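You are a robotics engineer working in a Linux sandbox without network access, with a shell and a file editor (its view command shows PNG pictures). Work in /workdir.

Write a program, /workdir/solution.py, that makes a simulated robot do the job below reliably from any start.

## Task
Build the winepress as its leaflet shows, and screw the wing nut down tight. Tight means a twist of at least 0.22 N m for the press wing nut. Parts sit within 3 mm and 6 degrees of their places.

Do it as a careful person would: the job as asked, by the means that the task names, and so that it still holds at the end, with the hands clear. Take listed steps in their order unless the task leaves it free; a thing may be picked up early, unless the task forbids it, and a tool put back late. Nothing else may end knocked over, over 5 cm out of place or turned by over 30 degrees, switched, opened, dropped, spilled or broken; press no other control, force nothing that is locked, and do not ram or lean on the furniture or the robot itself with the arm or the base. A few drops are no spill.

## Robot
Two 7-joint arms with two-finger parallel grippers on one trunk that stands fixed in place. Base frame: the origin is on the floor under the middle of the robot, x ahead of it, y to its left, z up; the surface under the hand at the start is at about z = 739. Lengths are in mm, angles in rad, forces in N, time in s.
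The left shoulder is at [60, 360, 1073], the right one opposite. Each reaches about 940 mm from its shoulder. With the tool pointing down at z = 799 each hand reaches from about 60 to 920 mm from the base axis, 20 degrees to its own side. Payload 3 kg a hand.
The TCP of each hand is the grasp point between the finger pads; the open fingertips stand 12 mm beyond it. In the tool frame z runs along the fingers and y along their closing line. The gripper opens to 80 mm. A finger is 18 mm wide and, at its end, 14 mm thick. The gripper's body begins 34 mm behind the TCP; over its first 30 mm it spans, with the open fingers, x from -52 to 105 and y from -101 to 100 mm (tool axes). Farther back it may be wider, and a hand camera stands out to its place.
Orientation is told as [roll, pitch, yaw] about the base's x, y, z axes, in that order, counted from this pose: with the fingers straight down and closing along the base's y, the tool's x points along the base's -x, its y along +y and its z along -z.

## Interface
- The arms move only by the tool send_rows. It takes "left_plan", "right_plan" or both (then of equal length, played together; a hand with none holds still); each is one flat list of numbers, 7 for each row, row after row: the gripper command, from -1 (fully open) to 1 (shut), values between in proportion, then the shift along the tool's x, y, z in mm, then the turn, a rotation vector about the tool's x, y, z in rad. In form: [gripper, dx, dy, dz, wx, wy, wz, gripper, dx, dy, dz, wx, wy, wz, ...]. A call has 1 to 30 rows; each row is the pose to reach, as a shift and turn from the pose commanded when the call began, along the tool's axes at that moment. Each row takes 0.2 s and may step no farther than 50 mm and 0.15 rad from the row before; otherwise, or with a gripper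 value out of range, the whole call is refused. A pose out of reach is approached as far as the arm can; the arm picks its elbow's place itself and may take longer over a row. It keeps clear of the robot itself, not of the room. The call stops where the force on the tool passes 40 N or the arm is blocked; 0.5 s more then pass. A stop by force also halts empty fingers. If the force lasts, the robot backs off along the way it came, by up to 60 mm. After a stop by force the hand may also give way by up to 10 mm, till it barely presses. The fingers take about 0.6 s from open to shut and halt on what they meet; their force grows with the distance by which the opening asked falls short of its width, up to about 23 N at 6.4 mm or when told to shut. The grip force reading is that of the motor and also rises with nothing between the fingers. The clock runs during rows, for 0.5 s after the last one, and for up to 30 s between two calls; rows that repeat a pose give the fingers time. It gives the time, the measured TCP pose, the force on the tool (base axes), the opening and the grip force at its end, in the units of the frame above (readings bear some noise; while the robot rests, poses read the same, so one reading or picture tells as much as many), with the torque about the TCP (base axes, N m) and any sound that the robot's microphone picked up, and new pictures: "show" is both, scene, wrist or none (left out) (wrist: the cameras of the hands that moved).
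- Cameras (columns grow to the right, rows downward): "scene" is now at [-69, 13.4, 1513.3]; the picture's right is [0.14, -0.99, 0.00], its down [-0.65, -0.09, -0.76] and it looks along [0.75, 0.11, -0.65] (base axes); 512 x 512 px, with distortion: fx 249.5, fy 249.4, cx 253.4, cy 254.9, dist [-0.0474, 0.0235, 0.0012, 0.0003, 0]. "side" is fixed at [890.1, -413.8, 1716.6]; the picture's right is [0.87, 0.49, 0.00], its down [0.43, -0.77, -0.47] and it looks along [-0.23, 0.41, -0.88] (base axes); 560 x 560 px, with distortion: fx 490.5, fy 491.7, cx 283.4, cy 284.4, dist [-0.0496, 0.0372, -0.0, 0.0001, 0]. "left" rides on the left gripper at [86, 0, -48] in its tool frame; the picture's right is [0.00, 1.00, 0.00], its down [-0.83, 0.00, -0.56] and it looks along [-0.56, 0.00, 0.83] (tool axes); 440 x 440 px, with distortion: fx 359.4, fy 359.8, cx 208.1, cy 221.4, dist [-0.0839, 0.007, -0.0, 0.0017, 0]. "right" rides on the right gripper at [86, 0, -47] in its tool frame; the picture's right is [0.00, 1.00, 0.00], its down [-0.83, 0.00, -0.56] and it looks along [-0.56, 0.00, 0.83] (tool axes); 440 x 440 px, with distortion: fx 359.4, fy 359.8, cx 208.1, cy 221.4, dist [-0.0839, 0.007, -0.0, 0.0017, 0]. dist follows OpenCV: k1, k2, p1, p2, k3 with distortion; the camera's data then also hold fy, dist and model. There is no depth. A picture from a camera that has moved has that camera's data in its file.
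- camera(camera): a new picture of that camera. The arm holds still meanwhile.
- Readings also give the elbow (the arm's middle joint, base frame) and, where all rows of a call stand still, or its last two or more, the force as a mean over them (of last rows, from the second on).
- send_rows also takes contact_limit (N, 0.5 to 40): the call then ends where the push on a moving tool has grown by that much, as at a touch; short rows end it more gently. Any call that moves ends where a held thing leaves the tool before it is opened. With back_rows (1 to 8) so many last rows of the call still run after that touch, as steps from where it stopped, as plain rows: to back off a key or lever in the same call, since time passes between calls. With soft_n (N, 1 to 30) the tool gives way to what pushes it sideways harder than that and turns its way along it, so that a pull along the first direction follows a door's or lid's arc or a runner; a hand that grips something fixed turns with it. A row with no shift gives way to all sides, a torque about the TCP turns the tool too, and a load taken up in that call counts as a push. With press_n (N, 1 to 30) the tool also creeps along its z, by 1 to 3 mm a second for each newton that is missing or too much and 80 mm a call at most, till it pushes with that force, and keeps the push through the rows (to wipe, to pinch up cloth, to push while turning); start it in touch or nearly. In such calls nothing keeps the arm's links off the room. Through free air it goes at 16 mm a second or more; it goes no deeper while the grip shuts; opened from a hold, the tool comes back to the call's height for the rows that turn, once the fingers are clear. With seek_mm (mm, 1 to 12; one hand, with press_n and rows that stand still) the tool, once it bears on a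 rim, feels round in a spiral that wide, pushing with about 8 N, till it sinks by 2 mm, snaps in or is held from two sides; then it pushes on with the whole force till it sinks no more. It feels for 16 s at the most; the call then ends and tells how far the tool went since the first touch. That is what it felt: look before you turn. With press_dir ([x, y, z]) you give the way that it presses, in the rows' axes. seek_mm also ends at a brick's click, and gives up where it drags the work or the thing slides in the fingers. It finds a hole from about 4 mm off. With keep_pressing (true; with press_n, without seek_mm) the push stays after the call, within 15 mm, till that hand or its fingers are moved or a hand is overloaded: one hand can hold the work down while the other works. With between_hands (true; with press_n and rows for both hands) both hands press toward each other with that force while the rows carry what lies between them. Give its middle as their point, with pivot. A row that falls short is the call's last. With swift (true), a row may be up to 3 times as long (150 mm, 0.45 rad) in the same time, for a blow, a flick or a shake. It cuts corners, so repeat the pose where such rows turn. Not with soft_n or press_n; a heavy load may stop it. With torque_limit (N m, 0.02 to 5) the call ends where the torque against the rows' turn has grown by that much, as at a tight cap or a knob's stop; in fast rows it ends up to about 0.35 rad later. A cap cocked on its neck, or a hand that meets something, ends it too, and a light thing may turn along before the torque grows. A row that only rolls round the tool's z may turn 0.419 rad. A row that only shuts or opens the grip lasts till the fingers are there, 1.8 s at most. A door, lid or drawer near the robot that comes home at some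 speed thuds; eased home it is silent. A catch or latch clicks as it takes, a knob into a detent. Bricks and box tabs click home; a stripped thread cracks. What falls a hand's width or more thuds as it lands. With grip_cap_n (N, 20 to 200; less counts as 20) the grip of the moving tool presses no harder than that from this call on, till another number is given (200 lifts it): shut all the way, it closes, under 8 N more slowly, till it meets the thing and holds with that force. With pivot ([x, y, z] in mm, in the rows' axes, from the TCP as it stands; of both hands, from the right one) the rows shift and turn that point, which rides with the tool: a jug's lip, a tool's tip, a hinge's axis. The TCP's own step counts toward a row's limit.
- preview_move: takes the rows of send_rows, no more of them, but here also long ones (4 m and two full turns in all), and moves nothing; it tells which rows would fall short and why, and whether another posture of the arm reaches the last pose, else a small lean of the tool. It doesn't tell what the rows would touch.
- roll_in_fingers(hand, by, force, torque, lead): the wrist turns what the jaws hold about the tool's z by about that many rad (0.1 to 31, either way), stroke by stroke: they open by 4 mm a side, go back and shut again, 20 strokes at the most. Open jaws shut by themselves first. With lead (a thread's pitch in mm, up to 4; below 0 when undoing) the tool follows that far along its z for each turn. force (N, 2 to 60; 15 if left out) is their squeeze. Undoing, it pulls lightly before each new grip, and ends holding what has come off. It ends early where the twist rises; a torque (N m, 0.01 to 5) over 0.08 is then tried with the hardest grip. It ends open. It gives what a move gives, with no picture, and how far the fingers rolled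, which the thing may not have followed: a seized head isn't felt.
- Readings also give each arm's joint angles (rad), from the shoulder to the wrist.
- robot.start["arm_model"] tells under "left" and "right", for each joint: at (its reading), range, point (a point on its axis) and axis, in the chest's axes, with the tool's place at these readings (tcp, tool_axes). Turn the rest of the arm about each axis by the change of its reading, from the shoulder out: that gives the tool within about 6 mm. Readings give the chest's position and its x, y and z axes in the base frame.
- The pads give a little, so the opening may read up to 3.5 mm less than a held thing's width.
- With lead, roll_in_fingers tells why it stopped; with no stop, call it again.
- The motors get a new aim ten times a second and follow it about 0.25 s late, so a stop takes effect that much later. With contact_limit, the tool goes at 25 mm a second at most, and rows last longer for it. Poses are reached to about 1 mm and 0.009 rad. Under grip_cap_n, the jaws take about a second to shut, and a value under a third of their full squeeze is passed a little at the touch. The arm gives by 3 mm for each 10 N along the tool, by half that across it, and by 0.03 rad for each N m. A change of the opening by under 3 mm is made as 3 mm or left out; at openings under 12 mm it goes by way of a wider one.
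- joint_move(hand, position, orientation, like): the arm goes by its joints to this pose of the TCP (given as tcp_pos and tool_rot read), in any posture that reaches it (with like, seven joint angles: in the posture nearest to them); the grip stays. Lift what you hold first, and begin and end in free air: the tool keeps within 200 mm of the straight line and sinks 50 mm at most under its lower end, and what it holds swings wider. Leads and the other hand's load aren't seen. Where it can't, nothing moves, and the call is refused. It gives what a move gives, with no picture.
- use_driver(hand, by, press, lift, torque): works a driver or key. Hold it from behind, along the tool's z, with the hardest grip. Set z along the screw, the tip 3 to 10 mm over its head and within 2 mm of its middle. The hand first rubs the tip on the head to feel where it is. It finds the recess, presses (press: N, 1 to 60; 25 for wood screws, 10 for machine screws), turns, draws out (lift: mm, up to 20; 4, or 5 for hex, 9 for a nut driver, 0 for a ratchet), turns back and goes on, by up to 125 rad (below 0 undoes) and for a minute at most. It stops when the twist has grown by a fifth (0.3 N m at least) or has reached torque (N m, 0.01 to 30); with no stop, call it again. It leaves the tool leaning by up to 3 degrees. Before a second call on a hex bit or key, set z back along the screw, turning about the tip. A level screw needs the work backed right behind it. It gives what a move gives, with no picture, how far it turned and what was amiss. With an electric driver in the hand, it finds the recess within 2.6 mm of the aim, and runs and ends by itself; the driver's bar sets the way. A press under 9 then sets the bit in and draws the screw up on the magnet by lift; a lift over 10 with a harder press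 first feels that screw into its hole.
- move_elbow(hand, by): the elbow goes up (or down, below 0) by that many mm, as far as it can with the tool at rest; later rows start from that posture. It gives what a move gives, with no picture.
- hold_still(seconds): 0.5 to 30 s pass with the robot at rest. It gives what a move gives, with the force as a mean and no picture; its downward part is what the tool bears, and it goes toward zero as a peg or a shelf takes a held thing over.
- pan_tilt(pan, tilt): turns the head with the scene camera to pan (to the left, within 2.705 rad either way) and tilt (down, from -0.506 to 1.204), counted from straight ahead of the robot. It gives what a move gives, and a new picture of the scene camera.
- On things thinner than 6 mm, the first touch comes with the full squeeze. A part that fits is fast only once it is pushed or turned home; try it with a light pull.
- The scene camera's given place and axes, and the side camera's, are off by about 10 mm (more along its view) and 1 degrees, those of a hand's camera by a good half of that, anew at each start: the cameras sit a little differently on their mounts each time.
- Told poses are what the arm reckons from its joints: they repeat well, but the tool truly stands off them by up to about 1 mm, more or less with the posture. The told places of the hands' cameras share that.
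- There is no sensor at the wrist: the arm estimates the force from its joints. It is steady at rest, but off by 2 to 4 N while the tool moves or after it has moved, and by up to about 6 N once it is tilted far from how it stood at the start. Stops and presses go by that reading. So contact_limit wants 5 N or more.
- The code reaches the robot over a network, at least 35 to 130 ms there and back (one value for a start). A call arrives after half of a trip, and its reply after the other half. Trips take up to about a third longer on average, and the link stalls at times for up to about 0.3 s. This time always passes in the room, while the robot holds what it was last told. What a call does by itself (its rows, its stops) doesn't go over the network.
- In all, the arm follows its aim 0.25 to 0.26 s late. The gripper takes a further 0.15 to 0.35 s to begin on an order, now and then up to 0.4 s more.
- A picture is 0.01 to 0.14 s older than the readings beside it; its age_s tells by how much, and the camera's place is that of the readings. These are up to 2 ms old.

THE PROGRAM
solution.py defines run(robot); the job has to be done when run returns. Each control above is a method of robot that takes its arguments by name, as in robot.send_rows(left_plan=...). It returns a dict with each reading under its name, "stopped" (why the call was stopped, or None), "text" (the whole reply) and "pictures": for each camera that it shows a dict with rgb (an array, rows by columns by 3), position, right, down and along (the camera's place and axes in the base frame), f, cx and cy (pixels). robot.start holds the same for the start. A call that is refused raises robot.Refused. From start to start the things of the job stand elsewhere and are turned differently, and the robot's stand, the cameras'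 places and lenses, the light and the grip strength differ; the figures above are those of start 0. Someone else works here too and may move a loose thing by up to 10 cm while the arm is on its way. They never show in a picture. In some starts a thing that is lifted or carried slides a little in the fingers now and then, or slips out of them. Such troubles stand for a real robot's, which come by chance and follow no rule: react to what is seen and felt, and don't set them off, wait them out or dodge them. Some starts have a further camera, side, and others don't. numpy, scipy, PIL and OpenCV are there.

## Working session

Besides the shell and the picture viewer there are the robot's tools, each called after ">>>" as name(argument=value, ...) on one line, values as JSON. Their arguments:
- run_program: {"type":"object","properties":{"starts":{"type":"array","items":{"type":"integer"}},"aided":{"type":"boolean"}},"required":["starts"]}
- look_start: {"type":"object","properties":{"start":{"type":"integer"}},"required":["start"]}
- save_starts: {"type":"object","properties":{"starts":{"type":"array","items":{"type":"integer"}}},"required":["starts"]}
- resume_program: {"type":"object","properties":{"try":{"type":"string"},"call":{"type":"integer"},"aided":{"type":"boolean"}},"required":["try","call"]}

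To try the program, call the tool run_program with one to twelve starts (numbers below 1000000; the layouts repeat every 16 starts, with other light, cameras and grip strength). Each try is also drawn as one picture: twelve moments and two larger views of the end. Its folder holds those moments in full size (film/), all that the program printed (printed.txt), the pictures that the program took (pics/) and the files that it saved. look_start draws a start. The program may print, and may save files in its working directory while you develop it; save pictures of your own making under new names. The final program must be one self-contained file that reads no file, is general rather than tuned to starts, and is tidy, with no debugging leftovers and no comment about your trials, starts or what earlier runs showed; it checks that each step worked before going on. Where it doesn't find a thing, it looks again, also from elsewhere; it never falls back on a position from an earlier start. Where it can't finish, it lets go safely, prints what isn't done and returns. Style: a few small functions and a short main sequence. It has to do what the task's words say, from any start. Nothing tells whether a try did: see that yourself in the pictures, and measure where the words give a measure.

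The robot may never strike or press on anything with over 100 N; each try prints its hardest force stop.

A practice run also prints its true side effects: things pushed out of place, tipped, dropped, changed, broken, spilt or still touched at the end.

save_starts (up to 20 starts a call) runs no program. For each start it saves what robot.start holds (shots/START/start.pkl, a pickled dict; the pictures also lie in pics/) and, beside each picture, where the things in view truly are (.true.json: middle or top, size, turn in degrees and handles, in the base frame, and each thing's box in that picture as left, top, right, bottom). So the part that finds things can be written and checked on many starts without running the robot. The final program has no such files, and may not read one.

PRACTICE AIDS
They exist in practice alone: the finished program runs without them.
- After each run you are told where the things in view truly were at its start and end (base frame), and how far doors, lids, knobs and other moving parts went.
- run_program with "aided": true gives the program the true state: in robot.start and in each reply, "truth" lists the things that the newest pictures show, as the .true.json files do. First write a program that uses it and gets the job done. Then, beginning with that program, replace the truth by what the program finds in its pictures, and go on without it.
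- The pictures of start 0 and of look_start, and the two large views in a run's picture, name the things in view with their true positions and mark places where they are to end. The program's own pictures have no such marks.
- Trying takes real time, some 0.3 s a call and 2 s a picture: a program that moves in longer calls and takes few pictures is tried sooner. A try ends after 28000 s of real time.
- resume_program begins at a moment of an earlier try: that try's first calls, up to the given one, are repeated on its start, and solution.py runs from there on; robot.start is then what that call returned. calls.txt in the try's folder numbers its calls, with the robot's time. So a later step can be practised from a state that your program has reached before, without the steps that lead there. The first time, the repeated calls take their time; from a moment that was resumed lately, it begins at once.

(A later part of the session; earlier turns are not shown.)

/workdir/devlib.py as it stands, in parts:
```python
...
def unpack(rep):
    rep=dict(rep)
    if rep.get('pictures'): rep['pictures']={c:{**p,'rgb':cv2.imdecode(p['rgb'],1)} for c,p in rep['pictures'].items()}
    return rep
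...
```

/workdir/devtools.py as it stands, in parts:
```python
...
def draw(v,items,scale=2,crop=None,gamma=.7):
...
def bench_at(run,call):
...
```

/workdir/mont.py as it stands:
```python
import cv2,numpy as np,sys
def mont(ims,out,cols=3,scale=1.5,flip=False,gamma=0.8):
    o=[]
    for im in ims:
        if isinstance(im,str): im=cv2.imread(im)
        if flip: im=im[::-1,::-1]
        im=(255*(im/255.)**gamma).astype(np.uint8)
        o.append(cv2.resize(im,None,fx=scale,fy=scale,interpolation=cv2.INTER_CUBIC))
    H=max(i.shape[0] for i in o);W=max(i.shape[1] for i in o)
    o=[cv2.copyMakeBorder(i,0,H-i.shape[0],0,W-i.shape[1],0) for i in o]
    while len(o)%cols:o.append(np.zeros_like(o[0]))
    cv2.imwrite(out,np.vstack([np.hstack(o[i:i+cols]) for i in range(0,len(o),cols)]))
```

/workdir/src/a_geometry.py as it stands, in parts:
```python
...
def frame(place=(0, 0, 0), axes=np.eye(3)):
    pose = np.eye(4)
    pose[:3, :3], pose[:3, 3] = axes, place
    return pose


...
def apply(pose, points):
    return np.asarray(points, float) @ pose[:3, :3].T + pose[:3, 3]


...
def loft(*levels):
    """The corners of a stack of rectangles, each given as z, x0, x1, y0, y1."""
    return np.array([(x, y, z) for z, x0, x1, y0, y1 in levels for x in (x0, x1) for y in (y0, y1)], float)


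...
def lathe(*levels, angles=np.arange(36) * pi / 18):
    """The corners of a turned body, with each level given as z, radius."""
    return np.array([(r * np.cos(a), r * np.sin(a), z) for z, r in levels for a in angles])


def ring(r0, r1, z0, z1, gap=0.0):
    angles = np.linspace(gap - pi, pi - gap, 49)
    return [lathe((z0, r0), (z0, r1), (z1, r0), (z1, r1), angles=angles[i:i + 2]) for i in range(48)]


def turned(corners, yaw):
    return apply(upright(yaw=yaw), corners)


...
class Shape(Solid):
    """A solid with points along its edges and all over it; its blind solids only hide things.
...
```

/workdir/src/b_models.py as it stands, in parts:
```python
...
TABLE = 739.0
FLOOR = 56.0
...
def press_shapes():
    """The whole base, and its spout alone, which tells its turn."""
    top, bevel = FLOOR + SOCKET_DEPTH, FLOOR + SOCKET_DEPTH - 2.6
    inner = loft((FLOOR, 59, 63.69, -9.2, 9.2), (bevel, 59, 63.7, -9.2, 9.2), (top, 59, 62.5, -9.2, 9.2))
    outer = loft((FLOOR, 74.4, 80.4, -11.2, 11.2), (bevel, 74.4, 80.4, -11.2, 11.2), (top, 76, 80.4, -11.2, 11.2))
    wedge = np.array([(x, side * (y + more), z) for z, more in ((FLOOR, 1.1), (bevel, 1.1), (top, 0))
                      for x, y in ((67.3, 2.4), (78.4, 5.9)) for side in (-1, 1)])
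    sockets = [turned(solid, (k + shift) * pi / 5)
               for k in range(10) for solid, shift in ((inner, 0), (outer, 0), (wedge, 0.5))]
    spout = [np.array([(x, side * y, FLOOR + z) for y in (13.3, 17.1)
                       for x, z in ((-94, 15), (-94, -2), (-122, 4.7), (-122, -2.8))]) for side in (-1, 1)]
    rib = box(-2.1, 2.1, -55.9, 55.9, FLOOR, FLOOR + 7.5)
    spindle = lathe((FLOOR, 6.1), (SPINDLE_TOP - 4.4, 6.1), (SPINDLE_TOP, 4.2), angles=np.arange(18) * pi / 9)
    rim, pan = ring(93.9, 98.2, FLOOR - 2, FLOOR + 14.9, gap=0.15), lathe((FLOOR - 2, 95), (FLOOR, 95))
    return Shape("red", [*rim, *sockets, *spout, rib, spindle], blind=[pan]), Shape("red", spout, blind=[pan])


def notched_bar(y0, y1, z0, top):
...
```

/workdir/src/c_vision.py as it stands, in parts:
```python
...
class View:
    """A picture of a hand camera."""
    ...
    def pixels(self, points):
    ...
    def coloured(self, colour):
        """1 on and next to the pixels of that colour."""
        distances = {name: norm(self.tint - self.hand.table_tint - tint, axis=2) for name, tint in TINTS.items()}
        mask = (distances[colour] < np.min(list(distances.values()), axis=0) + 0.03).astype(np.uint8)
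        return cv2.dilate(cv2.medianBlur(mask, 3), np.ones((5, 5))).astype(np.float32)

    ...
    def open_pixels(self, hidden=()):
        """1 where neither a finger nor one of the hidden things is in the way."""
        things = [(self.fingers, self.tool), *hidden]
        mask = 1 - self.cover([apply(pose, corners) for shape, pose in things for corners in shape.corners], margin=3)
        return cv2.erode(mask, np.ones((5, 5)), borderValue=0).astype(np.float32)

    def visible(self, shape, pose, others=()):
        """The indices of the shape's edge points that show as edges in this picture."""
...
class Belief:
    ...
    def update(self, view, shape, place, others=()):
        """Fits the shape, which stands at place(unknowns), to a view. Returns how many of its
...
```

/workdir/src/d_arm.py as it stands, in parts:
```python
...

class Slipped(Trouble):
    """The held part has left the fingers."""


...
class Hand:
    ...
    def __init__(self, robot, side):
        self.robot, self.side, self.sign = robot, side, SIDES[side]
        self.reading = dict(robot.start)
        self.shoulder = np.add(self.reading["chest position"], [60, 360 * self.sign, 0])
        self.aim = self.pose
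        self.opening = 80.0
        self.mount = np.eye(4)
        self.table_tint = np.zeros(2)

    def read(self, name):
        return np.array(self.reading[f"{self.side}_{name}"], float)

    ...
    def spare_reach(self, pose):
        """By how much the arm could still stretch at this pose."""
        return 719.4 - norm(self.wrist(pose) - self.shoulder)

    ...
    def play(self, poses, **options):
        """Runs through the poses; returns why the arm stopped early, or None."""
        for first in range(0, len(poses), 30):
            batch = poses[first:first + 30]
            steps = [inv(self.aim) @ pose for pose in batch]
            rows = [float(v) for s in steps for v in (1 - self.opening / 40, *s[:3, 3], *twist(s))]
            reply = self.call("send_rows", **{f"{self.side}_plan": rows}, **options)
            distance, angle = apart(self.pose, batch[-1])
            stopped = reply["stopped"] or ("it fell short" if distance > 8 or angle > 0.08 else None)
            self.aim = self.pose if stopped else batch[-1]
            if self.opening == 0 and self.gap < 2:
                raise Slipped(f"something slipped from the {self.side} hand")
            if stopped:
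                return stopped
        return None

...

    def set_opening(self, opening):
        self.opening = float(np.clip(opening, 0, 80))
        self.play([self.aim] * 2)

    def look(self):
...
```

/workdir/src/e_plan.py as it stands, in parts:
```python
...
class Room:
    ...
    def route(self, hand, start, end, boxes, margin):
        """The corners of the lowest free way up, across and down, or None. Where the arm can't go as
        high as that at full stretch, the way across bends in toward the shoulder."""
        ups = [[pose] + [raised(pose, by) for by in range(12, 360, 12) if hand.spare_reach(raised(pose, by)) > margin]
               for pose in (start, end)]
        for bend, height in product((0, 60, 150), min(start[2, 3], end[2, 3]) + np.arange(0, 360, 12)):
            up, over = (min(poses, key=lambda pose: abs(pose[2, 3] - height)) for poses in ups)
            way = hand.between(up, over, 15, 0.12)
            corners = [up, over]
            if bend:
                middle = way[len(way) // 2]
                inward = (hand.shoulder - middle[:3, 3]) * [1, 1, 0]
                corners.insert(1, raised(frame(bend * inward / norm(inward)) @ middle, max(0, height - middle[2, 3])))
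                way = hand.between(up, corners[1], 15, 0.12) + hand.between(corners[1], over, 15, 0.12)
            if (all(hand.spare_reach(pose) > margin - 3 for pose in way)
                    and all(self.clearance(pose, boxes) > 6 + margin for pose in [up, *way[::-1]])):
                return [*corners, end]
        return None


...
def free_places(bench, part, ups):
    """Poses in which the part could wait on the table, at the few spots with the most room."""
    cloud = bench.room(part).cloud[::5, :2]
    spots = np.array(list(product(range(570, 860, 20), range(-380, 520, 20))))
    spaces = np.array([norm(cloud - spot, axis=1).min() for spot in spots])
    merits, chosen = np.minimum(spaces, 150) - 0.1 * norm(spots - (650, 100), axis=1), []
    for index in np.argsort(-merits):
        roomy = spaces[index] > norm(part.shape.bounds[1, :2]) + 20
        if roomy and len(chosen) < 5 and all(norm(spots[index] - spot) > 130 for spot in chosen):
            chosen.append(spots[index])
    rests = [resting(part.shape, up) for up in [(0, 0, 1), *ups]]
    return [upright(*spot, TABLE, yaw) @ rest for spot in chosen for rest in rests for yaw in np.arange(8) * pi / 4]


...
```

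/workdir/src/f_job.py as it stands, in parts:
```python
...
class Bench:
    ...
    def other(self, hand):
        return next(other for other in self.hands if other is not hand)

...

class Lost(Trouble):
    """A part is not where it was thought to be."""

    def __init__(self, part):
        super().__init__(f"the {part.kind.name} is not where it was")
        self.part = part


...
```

```bash
cd /workdir && cat > s1.py <<'E'
from devtools import *
st,calls,marks=pickle.load(open('runs/018_start22/rec.pkl','rb'))
b=bench_at('018_start22',50); ims=[]; V=[]
for i,(n,kw,r) in enumerate(calls[:50]):
    if n=='camera':
        h=[h for h in b.hands if h.side==kw['camera']][0]; h.reading.update(calls[i-1][2]); p=unpack(r)['pictures'][h.side]; v=View(p,h); v.rgb=p['rgb']; V.append(v)
print(len(V))
def plan_view(v,z):
    g=np.moveaxis(np.mgrid[880:560:-.8,260:-60:-.8],0,2); im=cv2.remap(v.rgb,v.pixels(np.dstack([g,np.full(g.shape[:2],TABLE+z)])).astype(np.float32),None,cv2.INTER_CUBIC)
    im=(255*(im[:,:,::-1]/255.)**.6).astype(np.uint8)
    for r in (100,120,140): cv2.circle(im,(200,200),int(r/.8),(255,255,0),1)
    return im
ims=[draw(V[i],[],1) [20:420,20:420] for i in (5,7,13)]+[plan_view(V[i],0) for i in (5,7,13)]
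mont(ims,'v/a.png',3,1.1,gamma=1)
E
python s1.py
```

```text
16
```

View /workdir/v/a.png

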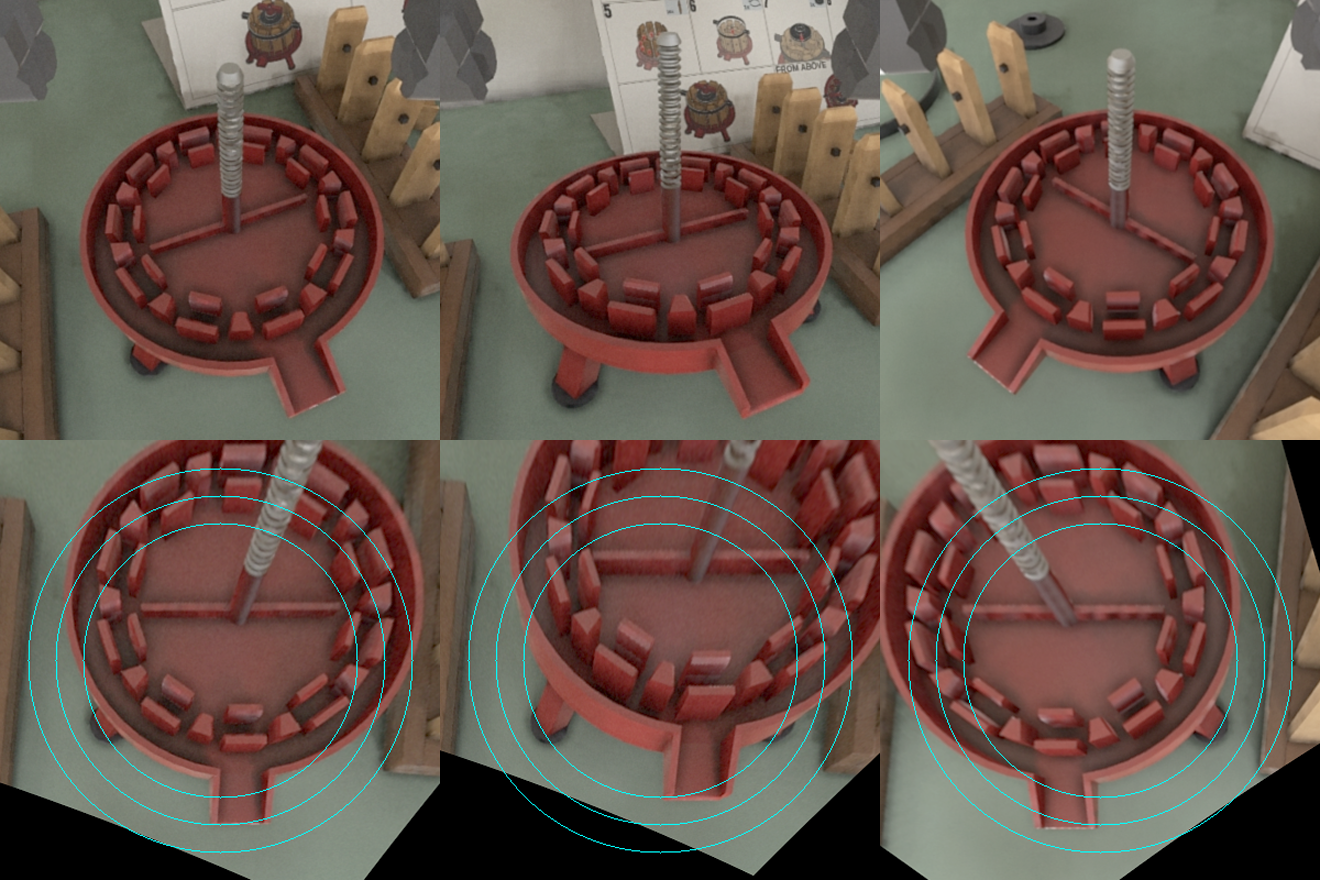

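```bash
cd /workdir && python - <<'E'
p='src/b_models.py'; s=open(p).read()
s=s.replace('''    rim, pan = ring(93.9, 98.2, FLOOR - 2, FLOOR + 14.9, gap=0.15), lathe((FLOOR - 2, 95), (FLOOR, 95))
    return Shape("red", [*rim, *sockets, *spout, rib, spindle], blind=[pan]), Shape("red", spout, blind=[pan])
''','''    rim, pan = ring(93.9, 98.2, FLOOR - 2, FLOOR + 14.9, gap=0.15), lathe((FLOOR - 2, 95), (FLOOR, 95))
    legs = [turned(loft((0, 82, 108, -12, 12), (FLOOR - 8, 68, 88, -9, 9)), k * 2 * pi / 3) for k in range(3)]
    return Shape("red", [*rim, *sockets, *spout, rib, spindle], [pan, *legs]), Shape("red", spout, [pan])
''')
open(p,'w').write(s)
p='src/e_plan.py'; s=open(p).read()
s=s.replace("range(570, 860, 20)","range(590, 860, 20)").replace("hand.spare_reach(pose) > margin - 3","hand.spare_reach(pose) > margin / 2")
open(p,'w').write(s)
p='src/c_vision.py'; s=open(p).read()
s=s.rstrip()+'''


class Hunt:
    """Looks for a part that may lie any way up, also on other things, by the edges in several views
    that none of the known things accounts for."""

    def __init__(self, shape, views, known):
        self.shape, self.views, self.random = shape, views, np.random.default_rng(0)
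        self.distances = [self.strange_edges(view, known) for view in views]
        self.some = self.random.choice(np.flatnonzero(shape.sharp), 70, replace=False)

    def strange_edges(self, view, known):
        """For each of 8 directions, each pixel's distance to such an edge of that direction."""
        gx, gy = cv2.Sobel(view.image, -1, 1, 0, scale=1 / 8), cv2.Sobel(view.image, -1, 0, 1, scale=1 / 8)
        doubled = ((gx + 1j * gy) ** 2).sum(2)
        slope = 1000 * np.sqrt(doubled)
        edges = cv2.Canny(slope.real.astype(np.int16), slope.imag.astype(np.int16), 15, 30, L2gradient=True) > 0
        free = view.open_pixels() * view.coloured(self.shape.colour)
        for shape, pose in known:
            seen = view.visible(shape, pose, [other for other in known if other[1] is not pose])
            ends = [view.pixels(apply(pose, shape.points[seen] + k * shape.tangents[seen])) for k in (-1.5, 1.5)]
            cv2.polylines(free, list(np.stack(ends, 1).round().astype(np.int32)), False, 0, thickness=4)
        masks = [edges & (free > 0) & (np.cos(np.angle(doubled) - pi - k * pi / 4) > 0.6) for k in range(8)]
        return np.array([cv2.distanceTransform((~mask).astype(np.uint8), cv2.DIST_L2, 3) for mask in masks])

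    def look_up(self, index, points, tangents=None):
        """How far the points are from strange edges in one view, in mm, and which are in its picture."""
        view, distances = self.views[index], self.distances[index]
        pixels = view.pixels(points)
        cells = np.clip(pixels.round(), 0, np.subtract(distances.shape[:0:-1], 1)).astype(int)
        if tangents is None:
            distances = distances.min(0)[cells[..., 1], cells[..., 0]]
        else:
            way = view.pixels(points + tangents) - pixels
            directions = (np.arctan2(way[..., 1], way[..., 0]) * 8 / pi).round().astype(int) % 8
            distances = distances[directions, cells[..., 1], cells[..., 0]]
        return distances * norm(points - view.pose[:3, 3], axis=-1) / view.focal[0], (abs(cells - pixels) < 1).all(-1)

    def seeds(self, area, count):
        """Points in the room, drawn where the views agree on a strange edge."""
        points = np.mgrid[area[0]:area[1]:4, area[2]:area[3]:4, TABLE + 2:TABLE + 170:4].reshape(3, -1).T
        total, views = 0, 0.7
        for index in range(len(self.views)):
            distances, inside = self.look_up(index, points)
            total, views = total + inside * np.exp(-(distances / 2.5) ** 2), views + inside
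        chances = (total / views) ** 5 + 1e-12
        return self.random.choice(points, count, p=chances / chances.sum())

    def merits(self, places, turns, blur):
        """The share of the shape's edges that lie near strange ones, for each of many poses."""
        shape, axes = self.shape, turns.as_matrix()
        points, tangents = (v[self.some] @ axes.transpose(0, 2, 1) for v in (shape.points, shape.tangents))
        total, count = 0, 20
        for index, view in enumerate(self.views):
            sight = (view.pose[:3, 3] - places)[:, None] @ axes - shape.points[self.some]
            facing = np.maximum((sight * shape.n1[self.some]).sum(2), (sight * shape.n2[self.some]).sum(2)) > 0
            distances, inside = self.look_up(index, points + places[:, None], tangents)
            total += (facing * inside / (1 + (distances / blur) ** 2)).sum(1)
            count += (facing * inside).sum(1)
        sunk = np.maximum(TABLE - 2 - places[:, 2] - points[..., 2].min(1), 0)
        return total / count - 0.02 * sunk

    def guesses(self, seeds, ups):
        """Poses with a point of the shape at each seed; half of them have one of the ups upward."""
        count, random = len(seeds), self.random
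        directions = np.where(random.random((count, 1)) < 0.5, random.choice(ups, count), random.normal(size=(count, 3)))
        polar = np.arctan2(np.hypot(*directions.T[:2]), directions[:, 2])
        angles = [random.uniform(-pi, pi, count), -polar, -np.arctan2(directions[:, 1], directions[:, 0])]
        turns = Rotation.from_euler("ZYZ", np.transpose(angles))
        return seeds - turns.apply(random.choice(self.shape.points, count)), turns

    def candidates(self, area, ups):
        """The likeliest poses: many guesses, of which the best are improved step by step."""
        places, turns = self.guesses(self.seeds(area, 60000), ups)
        merits = np.concatenate([self.merits(places[i:i + 3000], turns[i:i + 3000], 5) for i in range(0, 60000, 3000)])
        middle = self.shape.bounds.mean(0)
        for keep, size in zip(np.geomspace(200, 12, 16).astype(int), np.geomspace(6, 0.8, 16)):
            best = np.argsort(-merits)[:keep].repeat(30)
            steps = size * self.random.normal(size=(len(best), 6)) * (self.random.random((len(best), 6)) < 0.5)
            steps[::30] = 0
            middles = places[best] + turns[best].apply(middle + steps[:, :3])
            turns = turns[best] * Rotation.from_rotvec(steps[:, 3:] / 25)
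            places = middles - turns.apply(middle)
            merits = self.merits(places, turns, 0.7 + 0.7 * size)
            best = merits.reshape(-1, 30).argmax(1) + 30 * np.arange(keep)
            places, turns, merits = places[best], turns[best], merits[best]
        return [frame(place, axes) for place, axes in zip(places, turns.as_matrix())]


'''
open(p,'w').write(s)

p='src/d_arm.py'; s=open(p).read()
s=s.replace('''class Slipped(Trouble):
    """The held part has left the fingers."""
''','''class Lost(Trouble):
    """A part is not where it was thought to be."""

    def __init__(self, part):
        super().__init__(f"the {part.kind.name} is not where it was")
        self.part = part
''')
s=s.replace('''        self.opening = 80.0
        self.mount''','''        self.opening = 80.0
        self.load, self.held = None, None  # the part in the fingers and its pose in the tool frame
        self.mount''')
s=s.replace('''            if self.opening == 0 and self.gap < 2:
                raise Slipped(f"something slipped from the {self.side} hand")
''','''            if self.load:
                self.load.pose = self.pose @ self.held
                if self.gap < 2:
                    raise Lost(self.load)
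''')
s=s.replace('''    def set_opening(self, opening):
        self.opening = float(np.clip(opening, 0, 80))
        self.play([self.aim] * 2)
''','''    def open(self, opening):
        self.opening, self.load = float(min(opening, 80)), None
        self.play([self.aim] * 2)

    def shut(self, part):
        self.opening, self.load, self.held = 0.0, part, inv(self.pose) @ part.pose
        self.play([self.aim] * 2)
''')
open(p,'w').write(s)
E
```

```text
(no output)
```

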